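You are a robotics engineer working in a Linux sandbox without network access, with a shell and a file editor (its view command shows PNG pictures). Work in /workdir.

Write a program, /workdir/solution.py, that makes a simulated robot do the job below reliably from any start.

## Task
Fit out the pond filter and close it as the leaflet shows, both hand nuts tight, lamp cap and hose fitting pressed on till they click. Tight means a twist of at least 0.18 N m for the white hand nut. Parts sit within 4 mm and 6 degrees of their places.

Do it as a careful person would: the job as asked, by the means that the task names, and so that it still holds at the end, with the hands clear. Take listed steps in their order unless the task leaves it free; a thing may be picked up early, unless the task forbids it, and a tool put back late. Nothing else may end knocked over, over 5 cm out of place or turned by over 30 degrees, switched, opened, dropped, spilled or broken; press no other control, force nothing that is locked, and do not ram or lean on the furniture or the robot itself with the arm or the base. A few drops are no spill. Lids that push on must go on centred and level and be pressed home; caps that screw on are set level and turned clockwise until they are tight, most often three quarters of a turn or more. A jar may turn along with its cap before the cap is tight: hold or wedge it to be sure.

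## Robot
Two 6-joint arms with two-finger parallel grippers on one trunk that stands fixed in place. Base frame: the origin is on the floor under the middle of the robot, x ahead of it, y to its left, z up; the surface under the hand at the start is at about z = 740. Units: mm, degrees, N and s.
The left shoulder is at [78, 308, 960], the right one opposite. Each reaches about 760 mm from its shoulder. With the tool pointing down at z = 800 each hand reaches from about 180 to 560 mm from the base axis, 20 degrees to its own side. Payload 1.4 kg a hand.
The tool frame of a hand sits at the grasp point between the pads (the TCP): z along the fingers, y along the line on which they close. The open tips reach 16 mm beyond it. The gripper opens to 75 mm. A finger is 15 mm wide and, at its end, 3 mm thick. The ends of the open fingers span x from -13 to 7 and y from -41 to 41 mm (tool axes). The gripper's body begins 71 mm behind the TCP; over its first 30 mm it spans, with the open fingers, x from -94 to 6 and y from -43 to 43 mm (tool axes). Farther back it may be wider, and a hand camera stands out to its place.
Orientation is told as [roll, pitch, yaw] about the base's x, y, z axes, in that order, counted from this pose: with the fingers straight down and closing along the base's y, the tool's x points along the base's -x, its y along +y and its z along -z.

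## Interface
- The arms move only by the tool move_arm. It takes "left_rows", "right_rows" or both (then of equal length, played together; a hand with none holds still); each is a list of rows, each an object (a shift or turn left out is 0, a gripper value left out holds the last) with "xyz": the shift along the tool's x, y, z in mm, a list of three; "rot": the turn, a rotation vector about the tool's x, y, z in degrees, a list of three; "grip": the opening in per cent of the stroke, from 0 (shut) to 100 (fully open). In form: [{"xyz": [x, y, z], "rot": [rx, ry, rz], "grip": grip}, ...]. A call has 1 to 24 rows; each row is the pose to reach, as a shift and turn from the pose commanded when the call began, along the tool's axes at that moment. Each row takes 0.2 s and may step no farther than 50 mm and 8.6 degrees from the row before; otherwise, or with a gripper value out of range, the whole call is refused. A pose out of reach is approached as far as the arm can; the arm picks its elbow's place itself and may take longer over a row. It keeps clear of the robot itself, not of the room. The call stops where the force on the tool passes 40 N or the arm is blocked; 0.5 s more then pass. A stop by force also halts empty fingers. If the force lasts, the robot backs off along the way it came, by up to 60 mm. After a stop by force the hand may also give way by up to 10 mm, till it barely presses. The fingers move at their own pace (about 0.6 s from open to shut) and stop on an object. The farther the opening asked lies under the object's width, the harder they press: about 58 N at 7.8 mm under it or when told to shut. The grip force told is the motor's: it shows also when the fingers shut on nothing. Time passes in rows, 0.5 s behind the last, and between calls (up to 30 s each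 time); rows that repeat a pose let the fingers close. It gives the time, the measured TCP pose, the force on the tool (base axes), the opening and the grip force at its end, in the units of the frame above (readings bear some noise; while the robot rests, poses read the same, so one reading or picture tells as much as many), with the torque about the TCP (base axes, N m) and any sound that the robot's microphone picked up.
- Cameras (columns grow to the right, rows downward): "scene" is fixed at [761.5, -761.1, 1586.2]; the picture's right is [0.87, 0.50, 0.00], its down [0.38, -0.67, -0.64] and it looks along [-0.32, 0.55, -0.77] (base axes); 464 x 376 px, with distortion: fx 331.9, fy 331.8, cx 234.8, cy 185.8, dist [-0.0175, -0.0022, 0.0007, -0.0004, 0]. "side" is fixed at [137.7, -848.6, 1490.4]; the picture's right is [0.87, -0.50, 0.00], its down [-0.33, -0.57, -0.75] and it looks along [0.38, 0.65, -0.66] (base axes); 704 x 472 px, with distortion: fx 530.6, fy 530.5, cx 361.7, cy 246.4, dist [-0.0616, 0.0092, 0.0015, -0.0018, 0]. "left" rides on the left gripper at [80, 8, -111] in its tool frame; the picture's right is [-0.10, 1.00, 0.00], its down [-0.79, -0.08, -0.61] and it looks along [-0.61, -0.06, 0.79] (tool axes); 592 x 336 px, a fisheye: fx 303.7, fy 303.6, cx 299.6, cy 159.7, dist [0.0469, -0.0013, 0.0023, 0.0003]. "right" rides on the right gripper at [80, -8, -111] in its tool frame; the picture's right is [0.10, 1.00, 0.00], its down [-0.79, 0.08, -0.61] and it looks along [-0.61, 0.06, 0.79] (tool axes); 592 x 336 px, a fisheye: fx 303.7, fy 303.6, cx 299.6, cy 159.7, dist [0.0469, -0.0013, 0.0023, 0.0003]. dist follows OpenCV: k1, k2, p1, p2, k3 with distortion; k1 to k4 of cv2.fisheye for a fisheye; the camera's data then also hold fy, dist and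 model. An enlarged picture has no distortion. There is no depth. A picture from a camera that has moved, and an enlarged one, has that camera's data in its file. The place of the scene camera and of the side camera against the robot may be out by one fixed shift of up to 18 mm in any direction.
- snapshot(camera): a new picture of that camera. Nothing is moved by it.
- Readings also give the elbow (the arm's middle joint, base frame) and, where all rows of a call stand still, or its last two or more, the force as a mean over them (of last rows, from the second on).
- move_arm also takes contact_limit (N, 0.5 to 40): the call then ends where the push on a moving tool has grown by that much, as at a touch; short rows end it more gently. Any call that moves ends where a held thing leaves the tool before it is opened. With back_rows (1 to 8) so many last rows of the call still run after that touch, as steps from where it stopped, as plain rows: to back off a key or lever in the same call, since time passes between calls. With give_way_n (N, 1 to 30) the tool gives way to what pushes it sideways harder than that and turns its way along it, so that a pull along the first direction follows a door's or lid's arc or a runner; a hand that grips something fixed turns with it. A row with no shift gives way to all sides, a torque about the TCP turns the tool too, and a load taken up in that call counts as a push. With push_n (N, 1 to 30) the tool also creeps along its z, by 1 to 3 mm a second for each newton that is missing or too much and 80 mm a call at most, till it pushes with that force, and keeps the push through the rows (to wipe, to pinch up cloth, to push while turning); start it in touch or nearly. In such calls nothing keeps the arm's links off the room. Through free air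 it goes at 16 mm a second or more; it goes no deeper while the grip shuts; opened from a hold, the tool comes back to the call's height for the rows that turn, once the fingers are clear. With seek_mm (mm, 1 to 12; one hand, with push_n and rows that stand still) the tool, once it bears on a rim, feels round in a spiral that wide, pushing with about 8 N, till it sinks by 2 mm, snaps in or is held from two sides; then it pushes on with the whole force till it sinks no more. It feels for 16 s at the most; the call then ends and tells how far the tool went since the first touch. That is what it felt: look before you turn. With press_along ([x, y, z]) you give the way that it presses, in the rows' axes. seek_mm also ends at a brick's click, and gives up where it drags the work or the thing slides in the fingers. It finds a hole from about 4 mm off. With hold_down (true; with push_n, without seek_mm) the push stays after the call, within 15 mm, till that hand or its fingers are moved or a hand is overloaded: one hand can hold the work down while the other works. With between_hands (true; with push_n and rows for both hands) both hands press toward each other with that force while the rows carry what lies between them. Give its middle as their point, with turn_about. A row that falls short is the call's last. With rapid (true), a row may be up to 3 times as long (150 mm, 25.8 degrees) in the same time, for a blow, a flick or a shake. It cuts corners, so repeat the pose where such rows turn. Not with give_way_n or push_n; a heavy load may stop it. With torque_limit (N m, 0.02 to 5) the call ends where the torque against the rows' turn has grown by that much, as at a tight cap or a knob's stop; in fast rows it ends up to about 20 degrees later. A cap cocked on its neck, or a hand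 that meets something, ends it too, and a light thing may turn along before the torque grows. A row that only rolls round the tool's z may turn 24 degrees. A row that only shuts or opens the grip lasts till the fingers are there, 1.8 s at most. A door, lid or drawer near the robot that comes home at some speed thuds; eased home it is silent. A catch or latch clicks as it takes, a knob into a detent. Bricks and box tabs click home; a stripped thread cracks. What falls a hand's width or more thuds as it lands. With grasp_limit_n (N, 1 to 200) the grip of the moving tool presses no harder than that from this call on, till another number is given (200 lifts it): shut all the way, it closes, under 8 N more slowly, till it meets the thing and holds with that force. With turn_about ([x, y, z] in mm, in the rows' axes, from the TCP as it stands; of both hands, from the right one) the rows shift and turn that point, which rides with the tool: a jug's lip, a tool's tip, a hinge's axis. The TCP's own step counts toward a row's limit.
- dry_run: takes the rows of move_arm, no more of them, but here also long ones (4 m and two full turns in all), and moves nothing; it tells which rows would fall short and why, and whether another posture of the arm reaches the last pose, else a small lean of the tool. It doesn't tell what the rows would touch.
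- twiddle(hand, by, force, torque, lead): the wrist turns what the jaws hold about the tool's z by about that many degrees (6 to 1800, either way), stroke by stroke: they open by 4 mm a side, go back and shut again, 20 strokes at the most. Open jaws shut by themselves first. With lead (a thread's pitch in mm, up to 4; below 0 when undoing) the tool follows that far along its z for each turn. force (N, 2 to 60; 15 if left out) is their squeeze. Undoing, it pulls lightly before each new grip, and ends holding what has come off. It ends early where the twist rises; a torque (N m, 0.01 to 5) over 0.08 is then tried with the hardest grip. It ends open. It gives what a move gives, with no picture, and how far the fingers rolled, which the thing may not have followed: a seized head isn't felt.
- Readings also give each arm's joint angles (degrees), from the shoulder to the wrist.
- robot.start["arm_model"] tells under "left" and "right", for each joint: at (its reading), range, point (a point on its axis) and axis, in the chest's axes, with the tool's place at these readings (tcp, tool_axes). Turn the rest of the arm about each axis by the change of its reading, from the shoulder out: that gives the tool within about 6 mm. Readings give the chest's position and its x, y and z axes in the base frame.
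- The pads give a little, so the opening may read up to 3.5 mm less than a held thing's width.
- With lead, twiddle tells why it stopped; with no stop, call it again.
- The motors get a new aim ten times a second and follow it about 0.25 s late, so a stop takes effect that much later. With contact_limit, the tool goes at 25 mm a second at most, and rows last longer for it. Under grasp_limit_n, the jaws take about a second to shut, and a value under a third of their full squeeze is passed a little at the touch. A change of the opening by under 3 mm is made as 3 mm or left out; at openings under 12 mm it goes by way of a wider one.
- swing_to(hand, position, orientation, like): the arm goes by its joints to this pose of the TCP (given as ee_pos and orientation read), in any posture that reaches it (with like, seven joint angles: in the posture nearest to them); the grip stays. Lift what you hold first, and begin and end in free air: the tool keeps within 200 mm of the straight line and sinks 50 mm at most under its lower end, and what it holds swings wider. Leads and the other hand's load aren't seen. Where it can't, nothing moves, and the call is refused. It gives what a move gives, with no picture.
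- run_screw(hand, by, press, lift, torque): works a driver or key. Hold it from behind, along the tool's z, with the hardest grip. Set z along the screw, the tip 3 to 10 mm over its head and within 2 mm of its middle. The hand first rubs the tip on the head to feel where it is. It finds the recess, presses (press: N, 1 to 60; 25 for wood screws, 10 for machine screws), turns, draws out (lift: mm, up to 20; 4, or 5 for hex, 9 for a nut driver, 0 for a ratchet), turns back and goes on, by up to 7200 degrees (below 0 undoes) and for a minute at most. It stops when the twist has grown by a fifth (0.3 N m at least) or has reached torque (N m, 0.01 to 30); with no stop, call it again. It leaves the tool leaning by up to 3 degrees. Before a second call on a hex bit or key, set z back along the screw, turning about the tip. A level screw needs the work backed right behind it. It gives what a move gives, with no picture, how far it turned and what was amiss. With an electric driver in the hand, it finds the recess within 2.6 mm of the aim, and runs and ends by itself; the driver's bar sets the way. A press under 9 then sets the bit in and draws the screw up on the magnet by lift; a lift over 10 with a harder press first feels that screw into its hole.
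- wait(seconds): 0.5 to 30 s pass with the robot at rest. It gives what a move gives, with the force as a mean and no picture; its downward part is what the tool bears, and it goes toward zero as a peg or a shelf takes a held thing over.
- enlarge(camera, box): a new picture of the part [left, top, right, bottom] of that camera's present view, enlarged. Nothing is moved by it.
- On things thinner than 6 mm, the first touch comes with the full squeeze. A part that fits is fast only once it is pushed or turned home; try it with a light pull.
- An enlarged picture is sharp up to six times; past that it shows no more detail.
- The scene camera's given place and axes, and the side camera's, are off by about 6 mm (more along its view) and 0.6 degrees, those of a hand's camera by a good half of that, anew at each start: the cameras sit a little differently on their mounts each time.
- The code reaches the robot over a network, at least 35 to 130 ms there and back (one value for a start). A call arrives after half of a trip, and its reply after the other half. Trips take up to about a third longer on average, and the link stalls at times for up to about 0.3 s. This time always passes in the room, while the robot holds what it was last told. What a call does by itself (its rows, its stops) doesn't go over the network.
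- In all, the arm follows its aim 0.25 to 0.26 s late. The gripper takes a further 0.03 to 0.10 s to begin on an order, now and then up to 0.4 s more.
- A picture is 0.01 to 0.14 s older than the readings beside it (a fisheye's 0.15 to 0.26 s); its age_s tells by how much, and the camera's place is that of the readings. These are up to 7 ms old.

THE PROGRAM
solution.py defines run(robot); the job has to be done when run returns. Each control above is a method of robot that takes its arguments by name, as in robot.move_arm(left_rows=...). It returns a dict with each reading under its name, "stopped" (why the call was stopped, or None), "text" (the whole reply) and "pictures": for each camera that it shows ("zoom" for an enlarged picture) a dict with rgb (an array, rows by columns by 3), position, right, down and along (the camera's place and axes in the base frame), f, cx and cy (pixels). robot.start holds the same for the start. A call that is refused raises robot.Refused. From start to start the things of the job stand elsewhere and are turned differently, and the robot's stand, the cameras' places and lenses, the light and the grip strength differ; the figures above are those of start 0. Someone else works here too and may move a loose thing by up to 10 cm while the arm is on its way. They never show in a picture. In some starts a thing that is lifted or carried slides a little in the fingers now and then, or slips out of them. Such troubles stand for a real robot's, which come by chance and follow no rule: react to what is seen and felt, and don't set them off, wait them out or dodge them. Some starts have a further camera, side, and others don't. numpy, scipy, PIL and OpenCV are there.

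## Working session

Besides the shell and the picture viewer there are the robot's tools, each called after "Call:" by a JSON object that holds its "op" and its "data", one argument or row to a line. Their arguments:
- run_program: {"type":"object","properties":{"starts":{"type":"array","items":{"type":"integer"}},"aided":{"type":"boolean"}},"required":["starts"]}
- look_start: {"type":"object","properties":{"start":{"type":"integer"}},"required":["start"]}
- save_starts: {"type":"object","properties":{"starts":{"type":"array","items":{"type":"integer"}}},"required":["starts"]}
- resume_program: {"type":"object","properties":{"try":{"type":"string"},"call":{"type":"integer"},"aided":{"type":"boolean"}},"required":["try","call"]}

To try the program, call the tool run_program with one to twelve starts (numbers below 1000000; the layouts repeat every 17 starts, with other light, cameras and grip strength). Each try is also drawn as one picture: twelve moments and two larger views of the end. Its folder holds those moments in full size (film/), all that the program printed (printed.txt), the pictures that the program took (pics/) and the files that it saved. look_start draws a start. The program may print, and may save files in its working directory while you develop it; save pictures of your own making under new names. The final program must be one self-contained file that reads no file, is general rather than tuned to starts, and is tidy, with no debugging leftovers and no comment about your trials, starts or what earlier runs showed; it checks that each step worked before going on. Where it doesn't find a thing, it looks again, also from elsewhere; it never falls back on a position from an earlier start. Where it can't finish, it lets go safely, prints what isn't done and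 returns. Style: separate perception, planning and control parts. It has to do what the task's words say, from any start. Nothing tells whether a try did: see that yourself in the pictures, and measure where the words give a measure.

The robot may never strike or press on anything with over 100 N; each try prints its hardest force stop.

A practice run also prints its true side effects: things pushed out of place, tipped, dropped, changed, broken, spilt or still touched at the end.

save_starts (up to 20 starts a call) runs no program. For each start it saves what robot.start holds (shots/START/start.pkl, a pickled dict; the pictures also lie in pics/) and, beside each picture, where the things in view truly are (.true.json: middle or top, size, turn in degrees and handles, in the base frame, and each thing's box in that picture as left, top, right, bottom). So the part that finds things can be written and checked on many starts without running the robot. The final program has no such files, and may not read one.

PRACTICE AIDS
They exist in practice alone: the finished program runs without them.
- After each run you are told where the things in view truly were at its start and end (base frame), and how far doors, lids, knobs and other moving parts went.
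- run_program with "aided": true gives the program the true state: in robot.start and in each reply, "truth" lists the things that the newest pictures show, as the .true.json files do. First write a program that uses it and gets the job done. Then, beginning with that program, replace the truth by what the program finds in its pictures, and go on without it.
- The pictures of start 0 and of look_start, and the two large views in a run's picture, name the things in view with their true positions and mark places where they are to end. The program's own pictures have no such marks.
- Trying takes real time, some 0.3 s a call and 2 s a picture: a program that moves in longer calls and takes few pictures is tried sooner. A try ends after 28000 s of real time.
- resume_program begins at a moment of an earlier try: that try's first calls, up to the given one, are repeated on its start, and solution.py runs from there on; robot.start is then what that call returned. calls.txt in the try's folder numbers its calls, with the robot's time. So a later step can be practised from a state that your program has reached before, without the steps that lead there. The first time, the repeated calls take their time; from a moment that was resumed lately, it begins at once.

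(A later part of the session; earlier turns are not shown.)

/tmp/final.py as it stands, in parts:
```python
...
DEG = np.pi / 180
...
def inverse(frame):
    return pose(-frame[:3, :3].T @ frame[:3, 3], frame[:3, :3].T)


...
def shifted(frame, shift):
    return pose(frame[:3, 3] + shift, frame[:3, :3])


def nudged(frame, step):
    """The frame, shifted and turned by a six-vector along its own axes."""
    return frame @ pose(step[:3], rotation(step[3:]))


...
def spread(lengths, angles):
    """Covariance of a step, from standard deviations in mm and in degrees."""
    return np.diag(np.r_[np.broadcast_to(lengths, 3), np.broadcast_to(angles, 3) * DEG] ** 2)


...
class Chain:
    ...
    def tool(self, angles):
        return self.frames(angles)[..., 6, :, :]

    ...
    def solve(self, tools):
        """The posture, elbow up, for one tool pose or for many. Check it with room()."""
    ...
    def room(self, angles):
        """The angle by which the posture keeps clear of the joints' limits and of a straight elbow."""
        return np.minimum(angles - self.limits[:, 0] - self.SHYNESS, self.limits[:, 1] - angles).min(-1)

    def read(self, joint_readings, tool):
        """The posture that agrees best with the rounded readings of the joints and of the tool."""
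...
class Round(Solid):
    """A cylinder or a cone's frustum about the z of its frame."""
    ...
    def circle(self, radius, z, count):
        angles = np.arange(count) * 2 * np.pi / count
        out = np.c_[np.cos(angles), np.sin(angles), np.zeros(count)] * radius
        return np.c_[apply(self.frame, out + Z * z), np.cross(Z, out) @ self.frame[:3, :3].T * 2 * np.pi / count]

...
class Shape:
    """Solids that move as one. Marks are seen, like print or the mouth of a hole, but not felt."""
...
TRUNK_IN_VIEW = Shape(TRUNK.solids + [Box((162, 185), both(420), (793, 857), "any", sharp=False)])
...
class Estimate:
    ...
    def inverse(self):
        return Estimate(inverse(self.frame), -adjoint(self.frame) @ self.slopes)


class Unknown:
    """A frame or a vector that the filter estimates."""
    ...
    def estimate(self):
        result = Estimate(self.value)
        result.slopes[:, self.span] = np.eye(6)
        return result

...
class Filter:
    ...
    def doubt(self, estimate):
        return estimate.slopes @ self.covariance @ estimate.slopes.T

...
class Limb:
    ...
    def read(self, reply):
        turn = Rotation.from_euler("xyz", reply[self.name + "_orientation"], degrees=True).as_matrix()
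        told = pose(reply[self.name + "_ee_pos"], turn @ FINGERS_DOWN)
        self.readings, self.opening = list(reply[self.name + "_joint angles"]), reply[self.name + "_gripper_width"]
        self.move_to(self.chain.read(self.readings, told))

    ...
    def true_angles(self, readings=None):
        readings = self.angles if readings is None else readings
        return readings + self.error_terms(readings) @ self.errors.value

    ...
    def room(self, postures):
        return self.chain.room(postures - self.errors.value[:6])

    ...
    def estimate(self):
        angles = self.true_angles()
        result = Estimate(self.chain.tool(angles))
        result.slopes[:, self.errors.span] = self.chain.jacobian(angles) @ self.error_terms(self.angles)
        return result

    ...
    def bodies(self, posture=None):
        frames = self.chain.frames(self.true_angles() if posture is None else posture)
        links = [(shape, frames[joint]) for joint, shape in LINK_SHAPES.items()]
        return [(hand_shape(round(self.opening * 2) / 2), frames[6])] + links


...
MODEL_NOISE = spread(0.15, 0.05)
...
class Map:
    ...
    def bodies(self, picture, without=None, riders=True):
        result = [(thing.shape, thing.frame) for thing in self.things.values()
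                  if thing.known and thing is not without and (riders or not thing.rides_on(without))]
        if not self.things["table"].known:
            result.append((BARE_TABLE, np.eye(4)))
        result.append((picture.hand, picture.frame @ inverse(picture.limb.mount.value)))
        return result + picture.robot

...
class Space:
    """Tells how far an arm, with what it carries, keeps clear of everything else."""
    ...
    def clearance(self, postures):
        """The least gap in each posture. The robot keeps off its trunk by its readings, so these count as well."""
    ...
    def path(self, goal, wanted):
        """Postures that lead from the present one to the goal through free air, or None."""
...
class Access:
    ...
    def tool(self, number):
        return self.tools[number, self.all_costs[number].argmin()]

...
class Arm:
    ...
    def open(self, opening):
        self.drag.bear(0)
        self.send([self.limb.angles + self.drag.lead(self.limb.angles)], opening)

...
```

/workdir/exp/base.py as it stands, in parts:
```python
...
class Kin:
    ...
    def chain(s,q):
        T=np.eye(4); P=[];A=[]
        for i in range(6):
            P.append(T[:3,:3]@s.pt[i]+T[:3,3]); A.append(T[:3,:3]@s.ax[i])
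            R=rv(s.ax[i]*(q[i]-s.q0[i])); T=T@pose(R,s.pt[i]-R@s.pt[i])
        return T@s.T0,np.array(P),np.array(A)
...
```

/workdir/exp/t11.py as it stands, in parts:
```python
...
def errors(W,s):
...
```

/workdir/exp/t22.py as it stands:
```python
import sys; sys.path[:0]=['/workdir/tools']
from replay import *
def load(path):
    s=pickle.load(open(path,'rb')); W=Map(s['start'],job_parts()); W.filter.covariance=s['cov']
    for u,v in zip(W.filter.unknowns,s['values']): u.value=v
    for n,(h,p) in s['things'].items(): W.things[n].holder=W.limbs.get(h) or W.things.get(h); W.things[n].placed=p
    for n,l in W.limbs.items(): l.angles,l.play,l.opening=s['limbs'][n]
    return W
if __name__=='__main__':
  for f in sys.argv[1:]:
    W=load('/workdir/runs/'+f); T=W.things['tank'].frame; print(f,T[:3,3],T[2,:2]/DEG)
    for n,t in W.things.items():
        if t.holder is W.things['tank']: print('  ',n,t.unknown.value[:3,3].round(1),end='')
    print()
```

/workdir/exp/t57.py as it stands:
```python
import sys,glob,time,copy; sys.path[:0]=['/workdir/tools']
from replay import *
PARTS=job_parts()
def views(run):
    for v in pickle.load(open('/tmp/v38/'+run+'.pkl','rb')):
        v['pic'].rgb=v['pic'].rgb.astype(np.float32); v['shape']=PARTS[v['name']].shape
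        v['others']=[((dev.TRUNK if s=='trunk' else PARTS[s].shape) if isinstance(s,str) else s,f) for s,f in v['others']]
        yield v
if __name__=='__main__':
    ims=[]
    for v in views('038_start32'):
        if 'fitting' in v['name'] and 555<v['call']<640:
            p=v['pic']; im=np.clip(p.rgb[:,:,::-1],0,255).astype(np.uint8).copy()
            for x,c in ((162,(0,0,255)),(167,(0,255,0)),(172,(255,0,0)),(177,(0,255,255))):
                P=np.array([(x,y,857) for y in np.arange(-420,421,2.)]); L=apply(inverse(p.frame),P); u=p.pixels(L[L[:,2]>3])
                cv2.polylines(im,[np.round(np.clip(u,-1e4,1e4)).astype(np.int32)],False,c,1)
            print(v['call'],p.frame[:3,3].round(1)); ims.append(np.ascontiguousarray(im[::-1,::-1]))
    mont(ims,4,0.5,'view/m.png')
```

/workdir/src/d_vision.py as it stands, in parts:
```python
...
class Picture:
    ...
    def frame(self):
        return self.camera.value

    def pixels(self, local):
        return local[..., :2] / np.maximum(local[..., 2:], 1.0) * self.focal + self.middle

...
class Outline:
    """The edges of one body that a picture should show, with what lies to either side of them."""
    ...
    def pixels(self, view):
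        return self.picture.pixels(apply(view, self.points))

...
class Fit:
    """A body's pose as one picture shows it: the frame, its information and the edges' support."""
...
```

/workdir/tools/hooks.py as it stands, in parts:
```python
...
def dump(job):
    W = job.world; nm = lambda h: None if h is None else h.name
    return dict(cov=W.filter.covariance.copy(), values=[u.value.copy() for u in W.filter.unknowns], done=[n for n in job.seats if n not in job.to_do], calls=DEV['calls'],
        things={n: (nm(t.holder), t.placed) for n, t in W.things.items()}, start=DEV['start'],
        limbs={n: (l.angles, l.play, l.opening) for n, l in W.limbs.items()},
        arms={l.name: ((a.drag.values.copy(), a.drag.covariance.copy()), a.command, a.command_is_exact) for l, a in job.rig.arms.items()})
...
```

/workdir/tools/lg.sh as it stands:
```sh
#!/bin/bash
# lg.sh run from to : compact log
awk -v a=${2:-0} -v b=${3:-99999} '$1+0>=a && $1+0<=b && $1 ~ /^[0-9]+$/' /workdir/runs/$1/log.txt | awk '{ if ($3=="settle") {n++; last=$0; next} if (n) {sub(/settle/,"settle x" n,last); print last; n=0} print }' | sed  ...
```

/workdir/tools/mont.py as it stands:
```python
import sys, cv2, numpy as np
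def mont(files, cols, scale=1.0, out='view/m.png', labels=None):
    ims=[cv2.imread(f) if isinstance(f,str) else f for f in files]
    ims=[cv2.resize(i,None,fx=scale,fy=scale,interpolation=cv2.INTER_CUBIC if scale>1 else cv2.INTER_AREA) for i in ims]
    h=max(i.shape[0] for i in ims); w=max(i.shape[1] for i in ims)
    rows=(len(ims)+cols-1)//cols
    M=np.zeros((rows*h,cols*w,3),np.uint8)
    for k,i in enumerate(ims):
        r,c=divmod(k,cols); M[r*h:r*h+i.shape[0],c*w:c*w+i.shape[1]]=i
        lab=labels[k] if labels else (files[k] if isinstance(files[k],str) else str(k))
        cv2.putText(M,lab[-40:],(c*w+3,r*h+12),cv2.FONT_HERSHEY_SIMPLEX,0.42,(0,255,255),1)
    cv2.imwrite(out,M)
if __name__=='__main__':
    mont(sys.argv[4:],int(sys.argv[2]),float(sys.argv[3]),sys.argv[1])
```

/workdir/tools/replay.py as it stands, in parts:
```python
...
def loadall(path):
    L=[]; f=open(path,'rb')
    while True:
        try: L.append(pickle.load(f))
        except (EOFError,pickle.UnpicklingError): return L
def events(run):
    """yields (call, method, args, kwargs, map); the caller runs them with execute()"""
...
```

View /workdir/view/m.png

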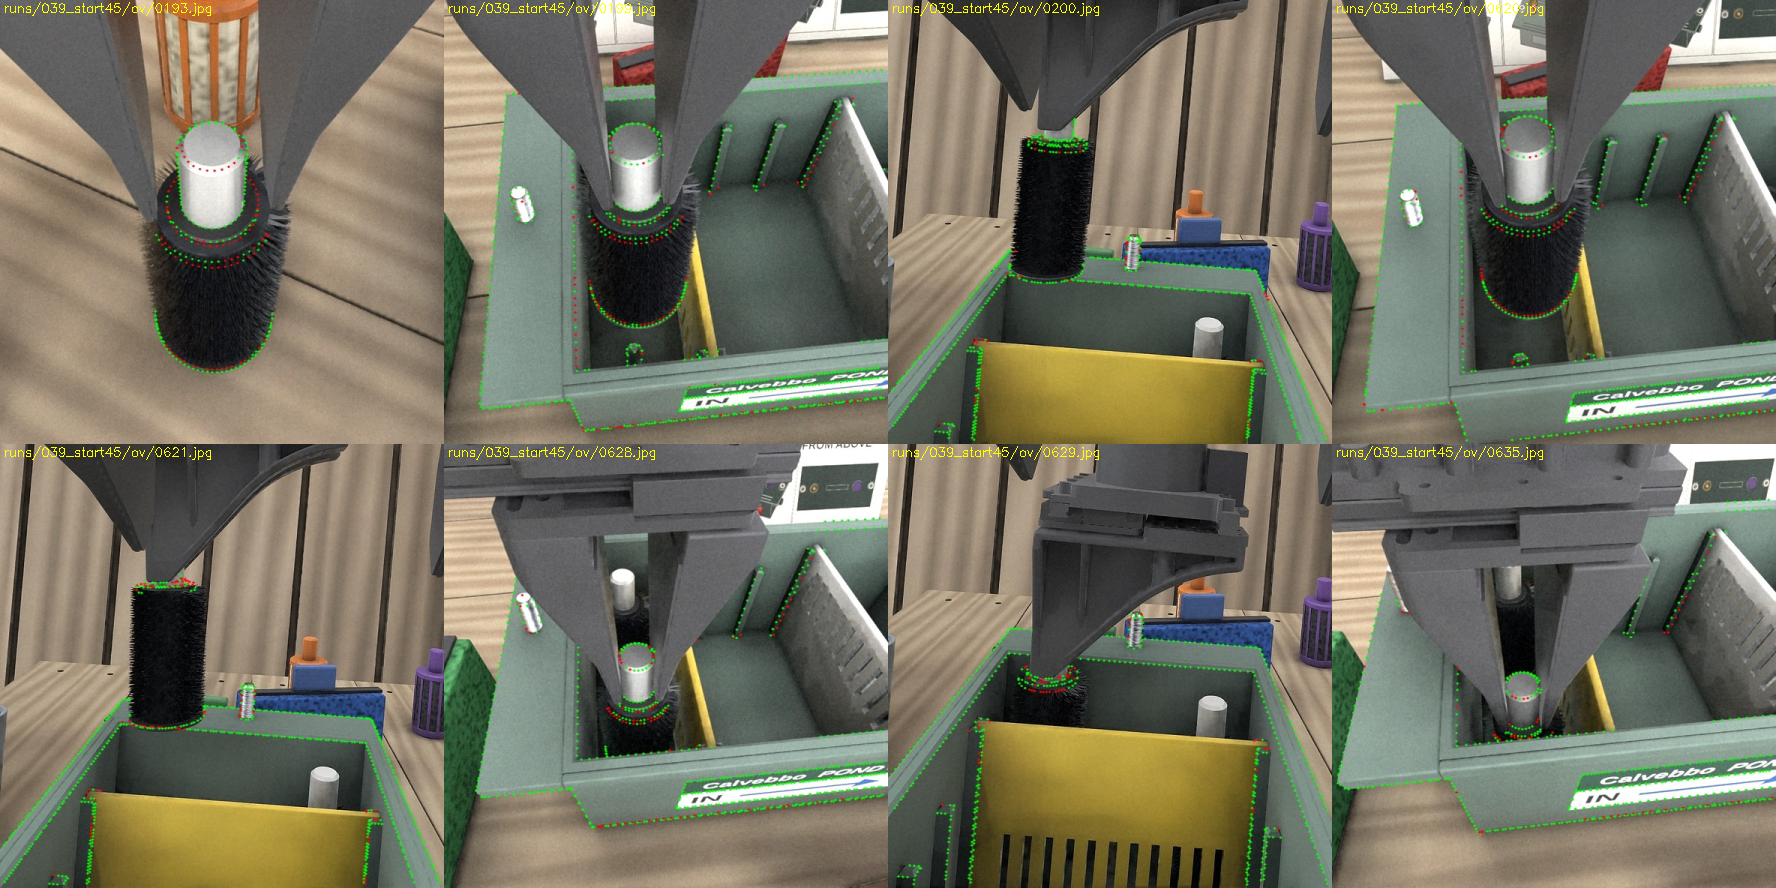

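```bash
cd /workdir; cat > exp/t65.py <<'EOF'
import sys; sys.path[:0]=['/workdir/tools']
from replay import *
out=[]
for run in sys.argv[1:]:
  out=[]
  for call,m,a,k,W in events(run):
    if call>(645 if run=='039_start45' else 330): break
    if m=='picture': continue
    if m=='track' and 'brush' in a[1].name:
        p0,th=a[0],a[1]
        p=copy.copy(p0); p.camera=Unknown(p0.frame.copy(),None); own=p0.limb is th.holder; p.limb=None; p.raw=None; p.rgb=p0.rgb.astype(np.float16)
        est=p0.camera.estimate().inverse()@th.estimate()
        names={id(t.shape):n for n,t in W.things.items()}
        others=[(names.get(id(s),'trunk' if s is TRUNK_IN_VIEW else s),f.copy()) for s,f in W.bodies(p0,th)]
        p.hand=None; p.robot=None
        rec=dict(pic=p,name=th.name,frame=th.frame.copy(),others=others,prior=W.filter.doubt(est)+MODEL_NOISE,usual=a[2],unusual=a[3],call=call,run=run,held=th.holder in W.limbs.values(),own=own)
        getattr(W,m)(*a,**k); rec['after']=inverse(p0.frame)@th.frame; out.append(rec); continue
    getattr(W,m)(*a,**k)
  pickle.dump(out,open('/tmp/v38/b'+run+'.pkl','wb')); print(run,len(out),flush=True)
EOF
(python3 exp/t65.py 039_start45 039_start40 039_start43 & python3 exp/t65.py 039_start47 039_start49 039_start52 039_start53 039_start54 039_start65; wait)
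cat > exp/t66.py <<'EOF'
import sys; sys.path[:0]=['/workdir/tools','/workdir/exp']
from t57 import *
ims=[]
for v in views('b039_start45'):
    if v['call'] in (199,200,414,621):
        p=v['pic']; o=Outline(p,v['shape'],p.frame@v['after'],v['others']); u=o.pixels(o.view)
        lo=np.maximum(u.min(0)-25,0).astype(int); hi=(u.max(0)+25).astype(int); s=800/(hi-lo)[1]
        im=(np.clip(p.rgb/255,0,1)**0.6*255).astype(np.uint8)[lo[1]:hi[1],lo[0]:hi[0],::-1]; im=cv2.resize(im,None,fx=s,fy=s,interpolation=cv2.INTER_CUBIC)
        for q in u: cv2.circle(im,tuple(np.round(((q-lo+.5)*s-.5)*8).astype(int)),12,(255,255,0),-1,cv2.LINE_AA,3)
        ims.append(np.ascontiguousarray(im[::-1,::-1]))
mont(ims,4,1,'view/m.png')
EOF
python3 exp/t66.py
```

```text
039_start47 33
039_start45 135
039_start49 39
039_start40 37
039_start52 33
039_start43 33
039_start53 33
039_start54 35
039_start65 33
```

View /workdir/view/m.png

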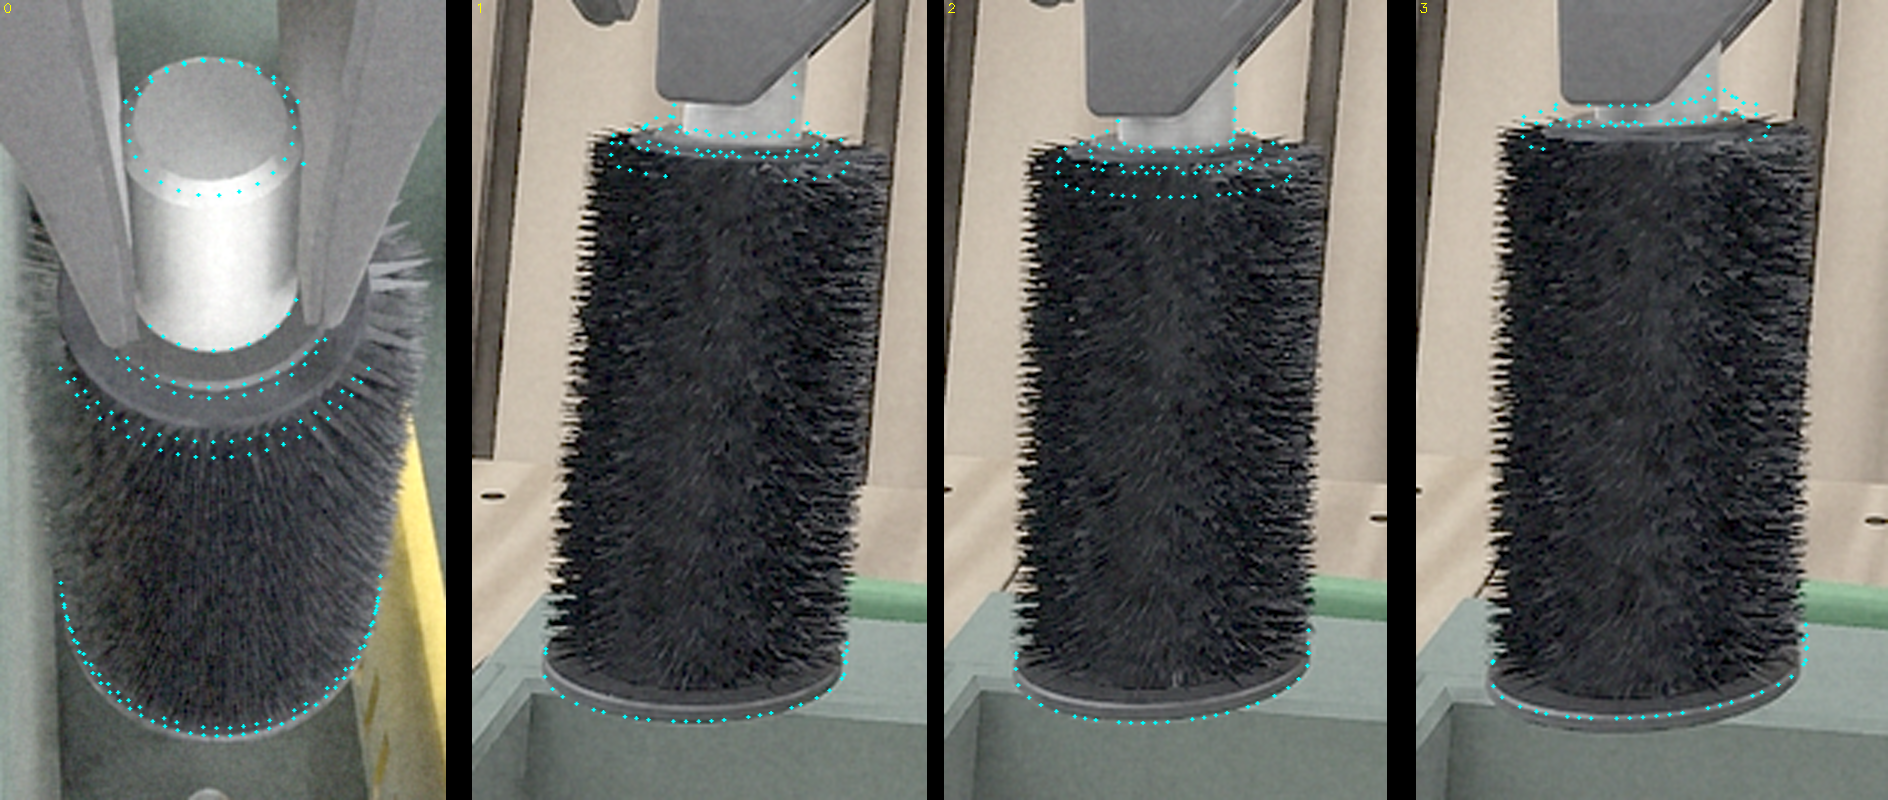

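```bash
cd /workdir; cat > exp/t67.py <<'EOF'
import sys; sys.path[:0]=['/workdir/tools','/workdir/exp']
from t57 import *
from multiprocessing import Pool
V=[]
for r in '45 40 43 47 49 52 53 54 65'.split():
    for v in views('b039_start'+r):
        if v['call']>330: continue
        p=v['pic']; fr=p.frame@v['after']; o=Outline(p,v['shape'],fr,v['others'])
        if (o.points[:,2]<4).sum()>14 and (o.points[:,2]>60).sum()>30: v['fr']=fr; v['pic'].rgb=v['pic'].rgb.astype(np.float16); V.append(v)
V=V[::2]
def shape(q):
    return Shape([Round(q['r0'],(0,q['z0']),'black'),Round(18.6,(q['z0'],q['zb']),'black',sharp=False),Round(q['r1'],(q['zb'],q['z1']),q.get('m1','black')),Round(q['r2'],(q['z1'],q['z2']),'dark'),Round(q['r3'],(q['z2'],q['z3']),'white'),Round((q['r3'],q['r4']),(q['z3'],q['z4']),'white')])
Q=dict(r0=19,z0=3,zb=65,r1=15,z1=68,r2=11,z2=70,r3=7.55,z3=90.7,r4=6.4,z4=92)
def score(q):
    s=shape(q); out=[]
    for v in V:
        p=copy.copy(v['pic']); p.rgb=p.rgb.astype('f4')
        f=Fit(p,s,v['fr'],spread(0.8,0.5),v['others']); out.append(f.support)
    return np.mean(out)
if __name__=='__main__':
    print(len(V)); best=score(Q); print(best,flush=True)
    with Pool(2) as P:
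        for step in (1.0,0.5,0.3):
            for k in ('zb','r1','z1','r2','z2','z0','r0','z3','r4','r3'):
                st=step*(0.4 if k in('r0','r3') else 1)
                c=[dict(Q,**{k:round(Q[k]+d,2)}) for d in (-st,st)]
                c=[q for q in c if q['zb']<q['z1']<q['z2'] and q['z3']<q['z4'] and q['r4']<q['r3'] and q['z0']>0.5]
                r=P.map(score,c)
                if max(r)>best+0.001: best=max(r); Q=c[int(np.argmax(r))]
            print(round(best,3),Q,flush=True)
EOF
time timeout 570 python3 exp/t67.py
```

```text
73
0.7505940350686531
0.825 {'r0': 18.6, 'z0': 2.0, 'zb': 65, 'r1': 14.0, 'z1': 69.0, 'r2': 11, 'z2': 70, 'r3': 7.55, 'z3': 91.7, 'r4': 5.4, 'z4': 92}
0.831 {'r0': 18.6, 'z0': 1.5, 'zb': 64.5, 'r1': 14.0, 'z1': 69.0, 'r2': 11, 'z2': 70, 'r3': 7.55, 'z3': 91.7, 'r4': 5.4, 'z4': 92}
0.837 {'r0': 18.72, 'z0': 1.2, 'zb': 64.5, 'r1': 14.0, 'z1': 69.0, 'r2': 11, 'z2': 69.7, 'r3': 7.55, 'z3': 91.7, 'r4': 5.4, 'z4': 92}
real	3m54.749s
user	7m3.542s
sys	0m0.999s
```

```bash
cd /workdir; tools/lg.sh 039_start49 1095 1175 160 | grep -v "track . hose\|settle" | head -75
```

```text
1096 2191 press 2.0 [ -1.8 -0.4 3.5 -50. -20. 30. ] [232.7 230.2 787.7]
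1097 2192 seated 0.43
1101 2196 left hose fitting [3.7 0.6 0.1] [0.2 0.2 0.1] sd [1.4 1.4 0.6] [0.3 0.3 2.2] grip 
1101 2196 route [('left', [421.0, 27.0, 847.0], 0)] 5.43
1101 2196 leg left Style(reserve=1, gap=5, cramped=False, swivel=0)
1114 2221 shut 19.7 23
1119 2236 track l lid sup 0.87 mer 0.87 n 327 [-0.6 0.8 0.8] [ 0.2 -0. -0.3]
1120 2236 track r lid sup 0.76 mer 0.76 n 324 [-1.2 0.7 0.2] [-0.1 0. -0.1]
1120 2236 inspect hose fitting [ 3.2 -1.7 25.8] [-0.5 0.1 0.2] sd [0.2 0.2 0.2] [0.2 0.2 0.7] grip [ 0.1 -0.1 1.3 -0.1 -0.1 0. ]
1122 2239 track l lid sup 0.87 mer 0.87 n 335 [ 1. -1.7 -0.5] [-0.1 0.1 -0.3]
1123 2239 track r lid sup 0.76 mer 0.76 n 327 [-0.2 0. 0.1] [0. 0. 0.]
1123 2239 inspect hose fitting [-0.4 1.1 20.7] [ 0.1 -0.2 0.1] sd [0.2 0.2 0.2] [0.2 0.1 0.7] grip [ 0.1 -0.1 1.2 -0.1 0. 0. ]
1125 2243 dropped 12 7.92
1127 2247 press 3.82 [ 1.2 -0.8 7.9 0. 50. -20. ] [419.4 25.4 888.5]
1128 2248 press 7.64 [ 0. 0.1 10.8 0. 50. 10. ] [419.1 25.2 888.2]
1129 2250 press 11.45 [-0.4 0.4 14.6 10. 30. 50. ] [419.3 25.9 887.3]
1130 2252 reply None ['heard: snap']
1130 2252 press 15.27 [ 1.2 -0.2 19.5 30. 100. 50. ] [419.6 25.6 885.8]
1131 2252 seated 1.43
1135 2257 track l lid sup 0.86 mer 0.86 n 283 [ 1.2 -0.9 0.3] [ 0.1 -0.1 -0.4]
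1136 2257 track r lid sup 0.74 mer 0.74 n 303 [0.1 0.4 0. ] [ 0.1 0. -0. ]
1136 2257 left hose fitting [ 1.2 -0.2 1.2] [ 0.2 -1.1 -45. ] sd [0.6 0.3 0.2] [0.2 0.3 1.1] grip 
1136 2257 == BEGIN lamp cap cpu 211
1136 2257 route [('right', [424.0, -152.0, 852.0], 22)] 10.98
1136 2257 leg right Style(reserve=1, gap=5, cramped=False, swivel=0)
1139 2263 track r lamp cap sup 0.92 mer 0.92 n 146 [ 4. -2.3 -2.4] [-0.4 -0.2 -0.1]
1141 2265 track r lamp cap sup 0.91 mer 0.91 n 141 [ 0.5 -0.7 -0.6] [-0. 0.2 -0. ]
1144 2269 track r lamp cap sup 0.92 mer 0.92 n 122 [-0.1 0.7 -0.9] [-0.1 0.2 0.1]
1149 2277 shut 38.9 40
1154 2292 track r lid sup 0.16 mer 0.16 n 403 [-0.2 -0.5 0.4] [ 0. -0.1 0.2]
1154 2292 track r lamp cap sup 0.45 mer 0.45 n 113 [-1.4 1. -2.3] [ 0. -0.6 -0.1]
1155 2292 track l lid sup 0.12 mer 0.12 n 372 [-1.7 1.7 -0.6] [0.1 0.2 0.2]
1155 2292 track l lamp cap sup 0.96 mer 0.96 n 58 WIDE [-9.3 -3.7 4.2] [ 6.7 31.1 -0.4]
1155 2292 inspect lamp cap [ 7.6 -1.4 46.5] [-28. -9.2 -1.1] sd [2.2 1.3 2.4] [0.5 0.3 1.2] grip [-2.4 -0.2 2.7 0.9 31.4 -0.4]
1155 2292 trouble the tank is not where it was
1162 2310 merits rack [0.06, 0.4, 0.14, 0.17]
1162 2310 merits tank [0.06, 0.37, 0.68, 0.21]
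1162 2310 review ['rack'] [] 0.68 [ 0. 0. 1. 404.1 -77.6 740. ]
1162 2310 route [('right', [379.0, -133.0, 854.0], 54)] 24.34
1162 2310 route [('right', [264.0, -598.0, 740.0], 54), ('right', [379.0, -133.0, 854.0], 0)] 14.87
1162 2310 leg right Style(reserve=1, gap=5, cramped=False, swivel=0)
1166 2333 track r lamp cap sup 0.85 mer 0.85 n 110 [-1.9 1.3 2.9] [ 1.1 0.7 -0.1]
1166 2333 inspect lamp cap [ 2.1 -1.7 52.7] [ 0.7 -0.7 0.2] sd [1.8 1.6 1.8] [0.3 0.4 1.3] grip [-1.4 0.4 -3.2 -0.4 0.9 0.7]
1171 2343 press 2.0 [-0.6 -0.8 1.6 40. 0. 80. ] [ 262.3 -595.9 759.9]
1172 2344 seated -1.32
```

```bash
cd /workdir; cat > exp/t68.py <<'EOF'
import sys; sys.path[:0]=['/workdir/tools']
from replay import *
L=loadall('/workdir/runs/%s/replies.pkl'%sys.argv[1])
for i in range(int(sys.argv[2]),int(sys.argv[3])):
    n,k,r=L[i]
    if n=='enlarge': print(i,'pic',k['camera']); continue
    h='left' if 'left_rows' in k or k.get('hand')=='left' else 'right'
    print(i,h,len(k.get(h+'_rows',[])),'rows',r[h+'_ee_pos'],r[h+'_orientation'],'F',r.get(h+'_mean force',r[h+'_wrist_force']),'w',r[h+'_gripper_width'])
EOF
python3 exp/t68.py 039_start49 1133 1156; python3 tools/mont.py view/m.png 4 0.75 runs/039_start49/ov/{1135,1136,1138,1139,1141,1144,1154,1155}.jpg
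```

```text
1133 left 1 rows [412.7, 12.8, 890.6] [-0.2, 0.1, 46.8] F [1.8, -0.8, 0.8] w 33.6
1134 left 7 rows [411.8, 13.1, 918.0] [0.0, 0.1, 46.7] F [-1.6, 1.0, -0.8] w 33.6
1135 pic left
1136 pic right
1137 right 23 rows [595.0, -433.3, 804.4] [1.1, -17.9, -17.8] F [0.9, -0.7, -0.3] w 50.8
1138 pic right
1139 pic right
1140 right 6 rows [608.6, -439.1, 794.9] [0.6, -20.8, -17.6] F [-3.4, 0.4, 0.2] w 50.8
1141 pic right
1142 right 5 rows [603.9, -437.7, 794.1] [0.6, -19.7, -17.5] F [-1.1, 0.1, -0.5] w 50.8
1143 right 8 rows [600.0, -435.2, 753.7] [0.6, -18.1, -17.9] F [8.6, -2.2, 0.0] w 50.8
1144 pic right
1145 right 5 rows [605.8, -436.6, 765.4] [0.7, -19.3, -17.9] F [-1.6, -0.2, -0.1] w 50.8
1146 right 5 rows [605.6, -436.6, 756.6] [0.7, -18.7, -17.8] F [-1.7, 0.5, 0.3] w 50.8
1147 right 5 rows [604.4, -436.9, 762.3] [0.6, -18.4, -17.8] F [0.2, 0.0, 0.4] w 50.8
1148 right 5 rows [604.0, -436.5, 762.2] [0.6, -18.2, -17.8] F [-1.8, 1.0, 0.1] w 50.8
1149 right 1 rows [604.8, -436.6, 762.4] [0.6, -18.2, -17.8] F [-1.38, 0.51, -0.01] w 38.9
1150 right 11 rows [583.0, -430.3, 765.3] [0.2, -11.7, -17.7] F [4.1, -0.9, 0.1] w 38.9
1151 right 20 rows [416.6, -174.6, 917.0] [-1.7, -20.5, 13.3] F [-4.4, -2.7, -1.5] w 38.9
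1152 left 24 rows [357.1, -33.9, 982.9] [-6.5, -41.4, -66.7] F [4.9, -3.2, 1.1] w 33.6
1153 left 6 rows [356.7, -34.9, 983.1] [-1.9, -43.7, -74.4] F [-0.4, -0.2, -0.1] w 33.6
1154 pic right
1155 pic left
```

View /workdir/view/m.png

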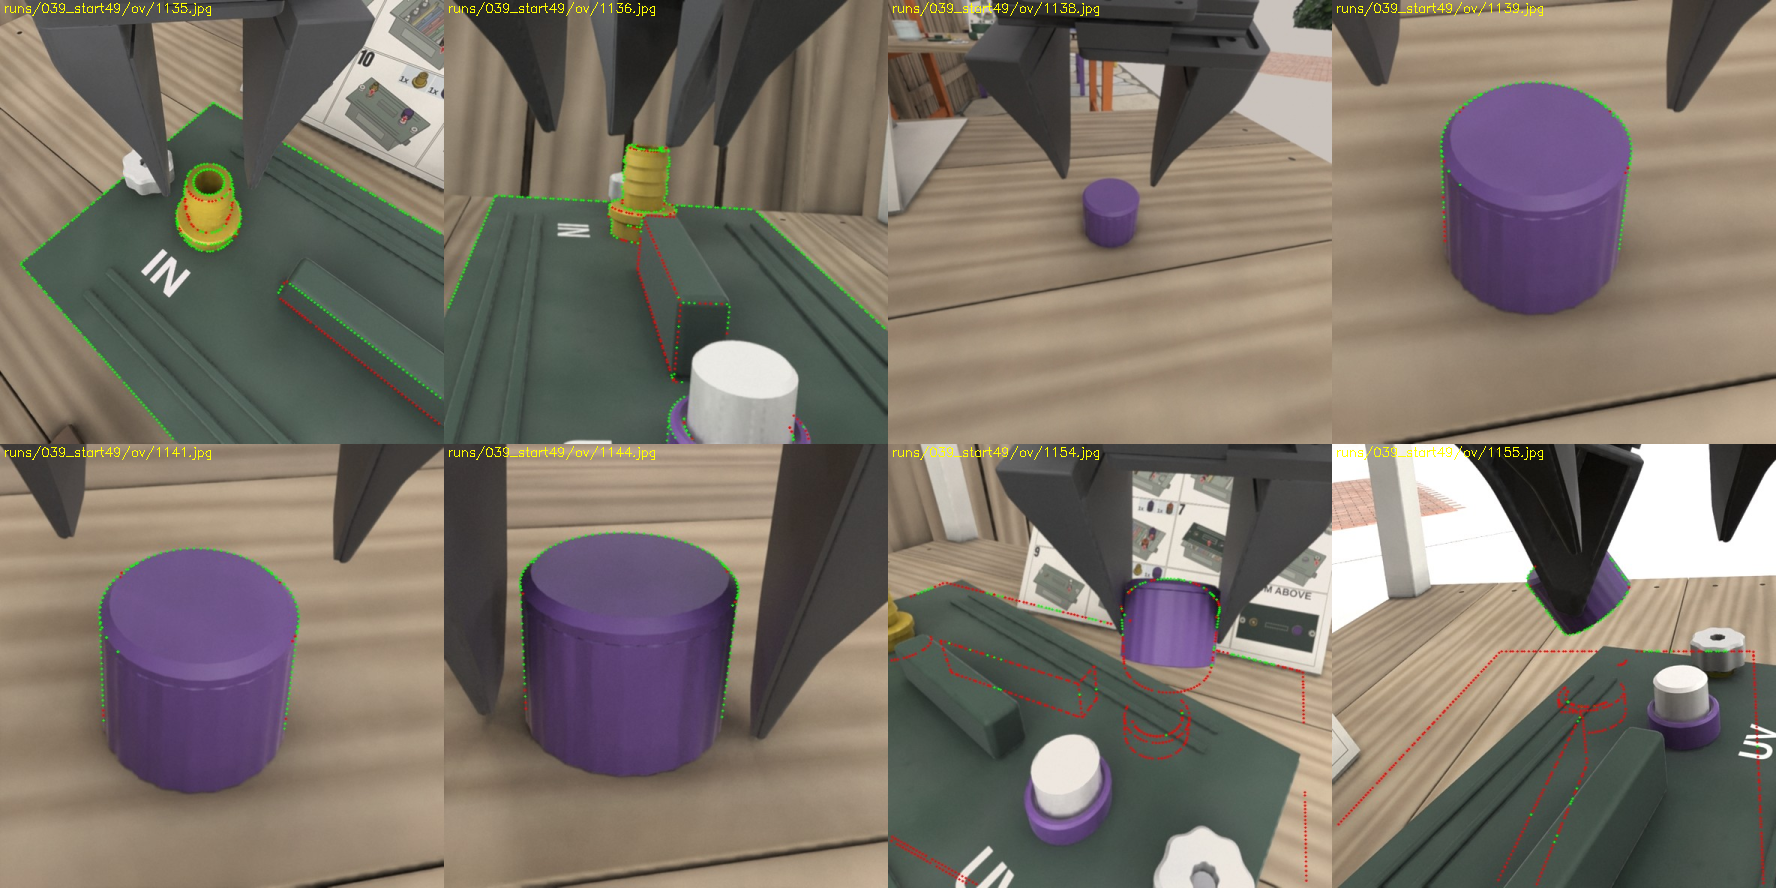

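```bash
cd /workdir; cat > exp/t69.py <<'EOF'
import sys; sys.path[:0]=['/workdir/tools','/workdir/exp']
from replay import *
from t22 import load
L=loadall('/workdir/runs/039_start49/replies.pkl'); W=load('/workdir/runs/039_start49/state_1136.pkl'); l=W.limbs['right']
print('limits',l.chain.limits.T/DEG,'offsets',l.errors.value[:6]/DEG)
for i in range(1137,1152):
    n,k,r=L[i]
    if n=='enlarge': continue
    l.read(r); print(i,l.angles/DEG,'true',l.true_angles()/DEG,'room %.1f'%(l.room(l.true_angles())/DEG),l.frame[:3,3], r['text'].split('\n')[0][:60] if 'reach' in r['text'] else '')
    if i in(1143,1150):
        for row in k['right_rows']: print('     ',np.array(row['xyz']),np.array(row['rot']))
EOF
python3 exp/t69.py
```

```text
limits [[-148.    -88.    -69.25  -88.    -88.   -118.  ]
 [ 173.    118.     85.     88.     88.    118.  ]] offsets [ 2.   -0.74 -0.34 -3.34 -0.89 -0.74]
1137 [-14.26  69.34 -54.07  56.81   0.01   3.39] true [-12.24  69.76 -54.71  53.61  -0.86   2.61] room 6.9 [ 613.4  -420.59  805.84] 
1140 [-14.31  71.01 -54.81  52.99  -0.53   3.09] true [-12.29  71.46 -55.45  49.85  -1.39   2.34] room 6.1 [ 626.74 -425.77  796.85] 
1142 [-14.3   70.88 -54.54  53.97  -0.5    3.06] true [-12.28  71.32 -55.17  50.78  -1.37   2.31] room 6.4 [ 622.2  -424.6   795.75] 
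1143 [-14.18  74.25 -52.29  49.94  -0.52   3.52] true [-12.18  74.69 -52.92  46.78  -1.38   2.75] room 8.7 [ 618.16 -422.42  754.88] 
      [22.47  0.04 32.56] [0.17 2.91 1.02]
      [26.56 -0.08 41.6 ] [0.19 3.11 1.07]
      [30.59 -0.21 50.57] [0.21 3.31 1.12]
      [32.99 -0.29 55.86] [0.23 3.42 1.15]
      [32.99 -0.29 55.86] [0.23 3.42 1.15]
      [32.99 -0.29 55.86] [0.23 3.42 1.15]
      [32.99 -0.29 55.86] [0.23 3.42 1.15]
      [11.25 -0.09 30.39] [0.03 0.53 0.14]
1145 [-14.18  73.77 -53.84  50.68  -0.51   3.51] true [-12.18  74.23 -54.49  47.49  -1.37   2.75] room 7.1 [ 624.01 -423.62  766.87] 
1146 [-14.18  76.12 -56.67  51.91  -0.48   3.41] true [-12.18  76.57 -57.32  48.71  -1.35   2.66] room 4.3 [ 623.89 -423.63  757.94] 
1147 [-14.23  75.61 -56.97  52.93  -0.52   3.39] true [-12.22  76.08 -57.62  49.73  -1.38   2.64] room 4.0 [ 622.69 -423.86  763.5 ] 
1148 [-14.2   76.07 -57.91  53.69  -0.51   3.41] true [-12.2   76.52 -58.56  50.48  -1.37   2.66] room 3.0 [ 622.31 -423.53  763.43] 
1149 [-14.19  76.49 -58.8   54.11  -0.51   3.41] true [-12.19  76.94 -59.45  50.9   -1.37   2.66] room 2.1 [ 623.08 -423.61  763.62] 
1150 [-14.12  82.02 -71.19  67.49  -0.51   3.5 ] true [-12.12  82.46 -71.83  64.23  -1.38   2.75] room -10.2 [ 601.19 -418.2   764.97] 
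      [-24.5    1.56 -36.2 ] [-0.23 -3.32  0.02]
      [-27.     1.62 -45.87] [-0.23 -3.32  0.02]
      [  0.12   0.26 -12.36] [ 0.09  1.87 -0.03]
      [  3.35   0.02 -15.71] [ 0.16  2.93 -0.04]
      [ 15.77  -0.71 -11.35] [ 0.33  5.61 -0.07]
      [25.23 -1.27 -8.39] [ 0.45  7.66 -0.09]
      [31.35 -1.64 -6.64] [ 0.54  8.98 -0.1 ]
      [31.35 -1.64 -6.64] [ 0.54  8.98 -0.1 ]
      [31.35 -1.64 -6.64] [ 0.54  8.98 -0.1 ]
      [31.35 -1.64 -6.64] [ 0.54  8.98 -0.1 ]
      [ 18.15  -0.95 -20.6 ] [ 0.39  6.59 -0.08]
1151 [20.44 15.45 11.35 43.   -4.18  6.7 ] true [22.41 15.5  10.72 39.85 -5.04  5.95] room 44.8 [ 428.27 -159.01  922.83] 
```

```bash
cd /workdir; cat > exp/t70.py <<'EOF'
import sys; sys.path[:0]=['/workdir/tools','/workdir/exp']
from replay import *
from t22 import load
L=loadall('/workdir/runs/039_start49/replies.pkl'); W=load('/workdir/runs/039_start49/state_1136.pkl'); l=W.limbs['right']; c=l.chain
s=pickle.load(open('/workdir/runs/039_start49/state_1136.pkl','rb')); T=c.tool(s['arms']['right'][1]); cap=W.things['lamp cap']
for i in range(1137,1152):
    n,k,r=L[i]
    if n=='enlarge': continue
    rows=[nudged(T,np.r_[row['xyz'],np.array(row['rot'])*DEG]) for row in k['right_rows']]; T=rows[-1]
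    if i==1150: cap.unknown.value=inverse(l.frame)@shifted(cap.frame,(l.frame[:3,3]-cap.frame[:3,3])*(1,1,0)); cap.holder=l
    if i>=1150:
        print(i,'time',r['time_s']-L[i-1][2]['time_s'],[x for x in r['text'].split('\n') if not x.startswith(('left','right','time','chest'))])
        sp=Space(W,l,alone=True)
        for t in rows:
            q=c.solve(t); print('   ',q/DEG,t[:3,3].round(),'clear %.0f'%sp.clearance(l.true_angles(q)[None])[0])
    l.read(r)
print(W.things['tank'].frame[:3,3])
EOF
python3 exp/t70.py
```

```text
1150 time 2.799999999999727 []
    [-14.18  73.11 -62.03  56.76  -0.53   3.56] [ 617. -440.  809.] clear 40
    [-14.18  73.01 -64.09  58.92  -0.53   3.56] [ 617. -439.  819.] clear 40
    [-14.18  78.5  -66.75  61.29  -0.53   3.56] [ 602. -436.  779.] clear 14
    [-14.18  79.25 -68.86  63.72  -0.53   3.56] [ 598. -435.  781.] clear 16
    [-14.18  80.39 -69.52  65.92  -0.53   3.55] [ 588. -432.  773.] clear 6
    [-14.18  81.26 -70.02  67.6   -0.53   3.55] [ 580. -430.  767.] clear -1
    [-14.18  81.83 -70.34  68.69  -0.53   3.55] [ 575. -429.  763.] clear -5
    [-14.18  81.83 -70.34  68.69  -0.53   3.55] [ 575. -429.  763.] clear -5
    [-14.18  81.83 -70.34  68.69  -0.53   3.55] [ 575. -429.  763.] clear -5
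    [-14.18  81.83 -70.34  68.69  -0.53   3.55] [ 575. -429.  763.] clear -5
    [-14.18  79.28 -69.12  67.61  -0.53   3.55] [ 583. -431.  781.] clear 14
1151 time 4.700000000000273 []
    [-11.64  75.29 -66.55  65.73  -1.85   4.86] [ 597. -412.  806.] clear 40
    [ -9.58  71.37 -62.43  65.17  -1.9    5.05] [ 597. -392.  822.] clear 40
    [ -7.31  67.06 -57.89  64.56  -1.96   5.25] [ 595. -370.  840.] clear 40
    [ -4.78  62.26 -52.82  63.88  -2.03   5.49] [ 590. -346.  859.] clear 40
    [ -1.96  56.93 -47.17  63.11  -2.11   5.75] [ 581. -320.  879.] clear 40
    [  1.12  51.1  -40.99  62.27  -2.2    6.03] [ 568. -292.  900.] clear 40
    [  4.4   44.9  -34.4   61.38  -2.29   6.33] [ 550. -264.  919.] clear 39
    [  7.8   38.51 -27.59  60.45  -2.38   6.64] [ 528. -238.  937.] clear 39
    [ 11.19  32.12 -20.77  59.53  -2.47   6.96] [ 502. -214.  953.] clear 40
    [ 14.47  25.96 -14.19  58.64  -2.56   7.26] [ 474. -195.  965.] clear 40
    [17.53 20.23 -8.06 57.81 -2.65  7.54] [ 447. -180.  974.] clear 40
    [20.28 15.08 -2.54 57.06 -2.72  7.79] [ 421. -169.  980.] clear 40
    [21.02 14.06  1.89 53.53 -2.74  7.86] [ 415. -166.  966.] clear 40
    [21.02 18.02  5.48 49.49 -2.74  7.86] [ 414. -166.  926.] clear 28
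    [21.02 18.38  8.42 46.19 -2.74  7.86] [ 413. -166.  911.] clear 13
    [21.02 18.66 10.75 43.55 -2.74  7.86] [ 412. -167.  899.] clear 2
    [21.02 18.66 10.75 43.55 -2.74  7.86] [ 412. -167.  899.] clear 2
    [21.02 18.66 10.75 43.55 -2.74  7.86] [ 412. -167.  899.] clear 2
    [21.02 18.66 10.75 43.55 -2.74  7.86] [ 412. -167.  899.] clear 2
    [20.51 16.91  9.5  44.66 -1.49  6.83] [ 415. -166.  916.] clear 18
[424.   -69.59 738.15]
```

```bash
cd /workdir; cat > exp/t70.py <<'EOF'
import sys; sys.path[:0]=['/workdir/tools','/workdir/exp']
from replay import *
from t22 import load
L=loadall('/workdir/runs/039_start49/replies.pkl'); W=load('/workdir/runs/039_start49/state_1136.pkl')
s=pickle.load(open('/workdir/runs/039_start49/state_1136.pkl','rb')); T={h:W.limbs[h].chain.tool(s['arms'][h][1]) for h in W.limbs}
for i in range(1137,1154):
    n,k,r=L[i]
    if n=='enlarge': continue
    h='left' if 'left_rows' in k else 'right'; l=W.limbs[h]; c=l.chain
    rows=[nudged(T[h],np.r_[row['xyz'],np.array(row['rot'])*DEG]) for row in k[h+'_rows']]; T[h]=rows[-1]
    if i in (1137,1152,1153):
        sp=Space(W,l,alone=True); sp2=Space(W,l); sp2.bodies=[]
        print(i,h,'dt %.1f'%(r['time_s']-L[i-1][2]['time_s']),[(t[:3,3].round().astype(int).tolist(),round(sp.clearance(l.true_angles(c.solve(t))[None])[0])) for t in rows[::2]])
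    for x in W.limbs.values(): x.read(r)
EOF
python3 exp/t70.py; for r in 52 53 43 47 65 45 40; do echo "# $r"; grep -B3 -A4 "trouble the \(hose\|nut\|fing\)" runs/039_start$r/log.txt | grep -v "merits\|route\|leg \|^--\|track . tank\|track . lid" | sed -e 's/  */ /g' | cut -c1-125; done
```

```text
# 52
1039 2066 track l hose fitting sup 0.04 mer 0.01 n 385 [ 0.1 -0.5 -0. ] [ 0. -0. -0.]
1039 2066 trouble the hose fitting is not where it was
1043 2074 review [] [0.12] 0.81 [ -1. -0.2 -0.2 326.3 -155.7 760.5]
# 53
1004 2004 track l hose fitting sup 0.04 mer 0.01 n 227 [-3.1 -5.2 -1.8] [ 0.3 0.1 -0.9]
1004 2004 trouble the hose fitting is not where it was
1008 2013 review [] [] 0.86 [ 0.3 0.9 -0.2 385.7 -131.9 760.5]
# 43
 833 1556 track r nut 2 sup 0.03 mer 0.01 n 232 [-0.8 2.9 -1.7] [ 0.4 0.2 -0.5]
 833 1556 trouble the nut 2 is not where it was
 838 1567 review [] [0.05] 0.87 [ 0. 0. 1. 457. -390.4 740. ]
1109 2156 track r hose fitting sup 0.07 mer 0.01 n 261 [ 0.1 -1. -0.3] [ 0.1 -0.1 -0. ]
1109 2156 trouble the hose fitting is not where it was
1114 2169 review [] [0.05] 0.87 [ 0.5 -0.8 -0.2 295.8 -62. 760.5]
# 47
 722 1356 settle [1. 1. 1.7 0. 0. 0. ]
 723 1357 settle [-2.4 1.9 -3. -0.2 0.6 0.5]
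 724 1359 settle [ 3. 0. 3.3 -0.5 -0.1 0.5]
 724 1359 trouble the fingers don't get to the nut 2
 729 1370 review [] [0.07] 0.94 [ 0. 0. 1. 664.2 -482.4 740. ]
 950 1902 track r hose fitting sup 0.06 mer 0.01 n 410 [-0.3 1.3 0.5] [-0.2 -0. 0. ]
 950 1902 trouble the hose fitting is not where it was
 956 1924 review [] [0.05] 0.89 [ 1. 0.2 -0.2 263.5 -158.3 760.5]
# 65
 501 881 track l hose fitting sup 0.87 mer 0.87 n 88 [-0.4 3.8 -1.6] [-0.1 0.3 0.2]
 503 883 track l hose fitting sup 0.51 mer 0.41 n 53 [-0.7 1. -1.4] [0.2 0.2 0.1]
 503 883 trouble the hose fitting is not where it was
 508 895 review [] [] 0.54 [ 1. -0.2 -0.2 216. -124.9 760.5]
 519 930 settle [ 0.8 -0.5 -0.1 -0.2 0.1 0.6]
 520 932 shut 19.9 23
 522 934 relocate [0.4 0.4 0.4 0.4 0.4 0.3 0.4 0.5 0.1 0.3 0.4 0.4 0.5 0.3 0.3 0.4 0.3 0.3 0.3 0.3 0.3 0.3 0.4 0.3 0.1 0.4 0.
 522 934 trouble the hose fitting can't be seen in the hand
 524 938 relocate [0.4 0.4 0.4 0.4 0.4 0.4 0.3 0.2 0.1 0.2 0.4 0.4 0.5 0.2 0.3 0.4 0.3 0.3 0.3 0.3 0.3 0.3 0.4 0.3 0.2 0.4 0.
 534 962 review [] [] 0.84 [ 1. 0.2 -0.2 212.3 -139.8 760.5]
# 45
1207 2093 track r nut 2 sup 0.03 mer 0.01 n 231 [0.8 0.2 0.4] [-0. -0.1 0.1]
1207 2093 trouble the nut 2 is not where it was
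1212 2105 review [] [0.05] 0.96 [ 0. 0. 1. 498.9 -403.9 740. ]
# 40
1235 2308 settle [-1.8 5. -5.3 0.1 -0. -0. ]
1236 2309 settle [-0.8 1.7 -2.3 -0.3 -0.2 -0. ]
1237 2311 settle [-1. 2.8 0.2 -0.4 -0.2 -0. ]
1237 2311 trouble the fingers don't get to the hose fitting
1243 2324 review [] [0.05] 0.87 [ 0. 0. 1. 300.7 -186.9 740. ]Traceback (most recent call last):
  File "/workdir/exp/t70.py", line 13, in <module>
    print(i,h,'dt %.1f'%(r['time_s']-L[i-1][2]['time_s']),[(t[:3,3].round().astype(int).tolist(),round(sp.clearance(l.true_angles(c.solve(t))[None])[0])) for t in rows[::2]])
                                     ~~~~~~~~~^^^^^^^^^^
KeyError: 'time_s'
```

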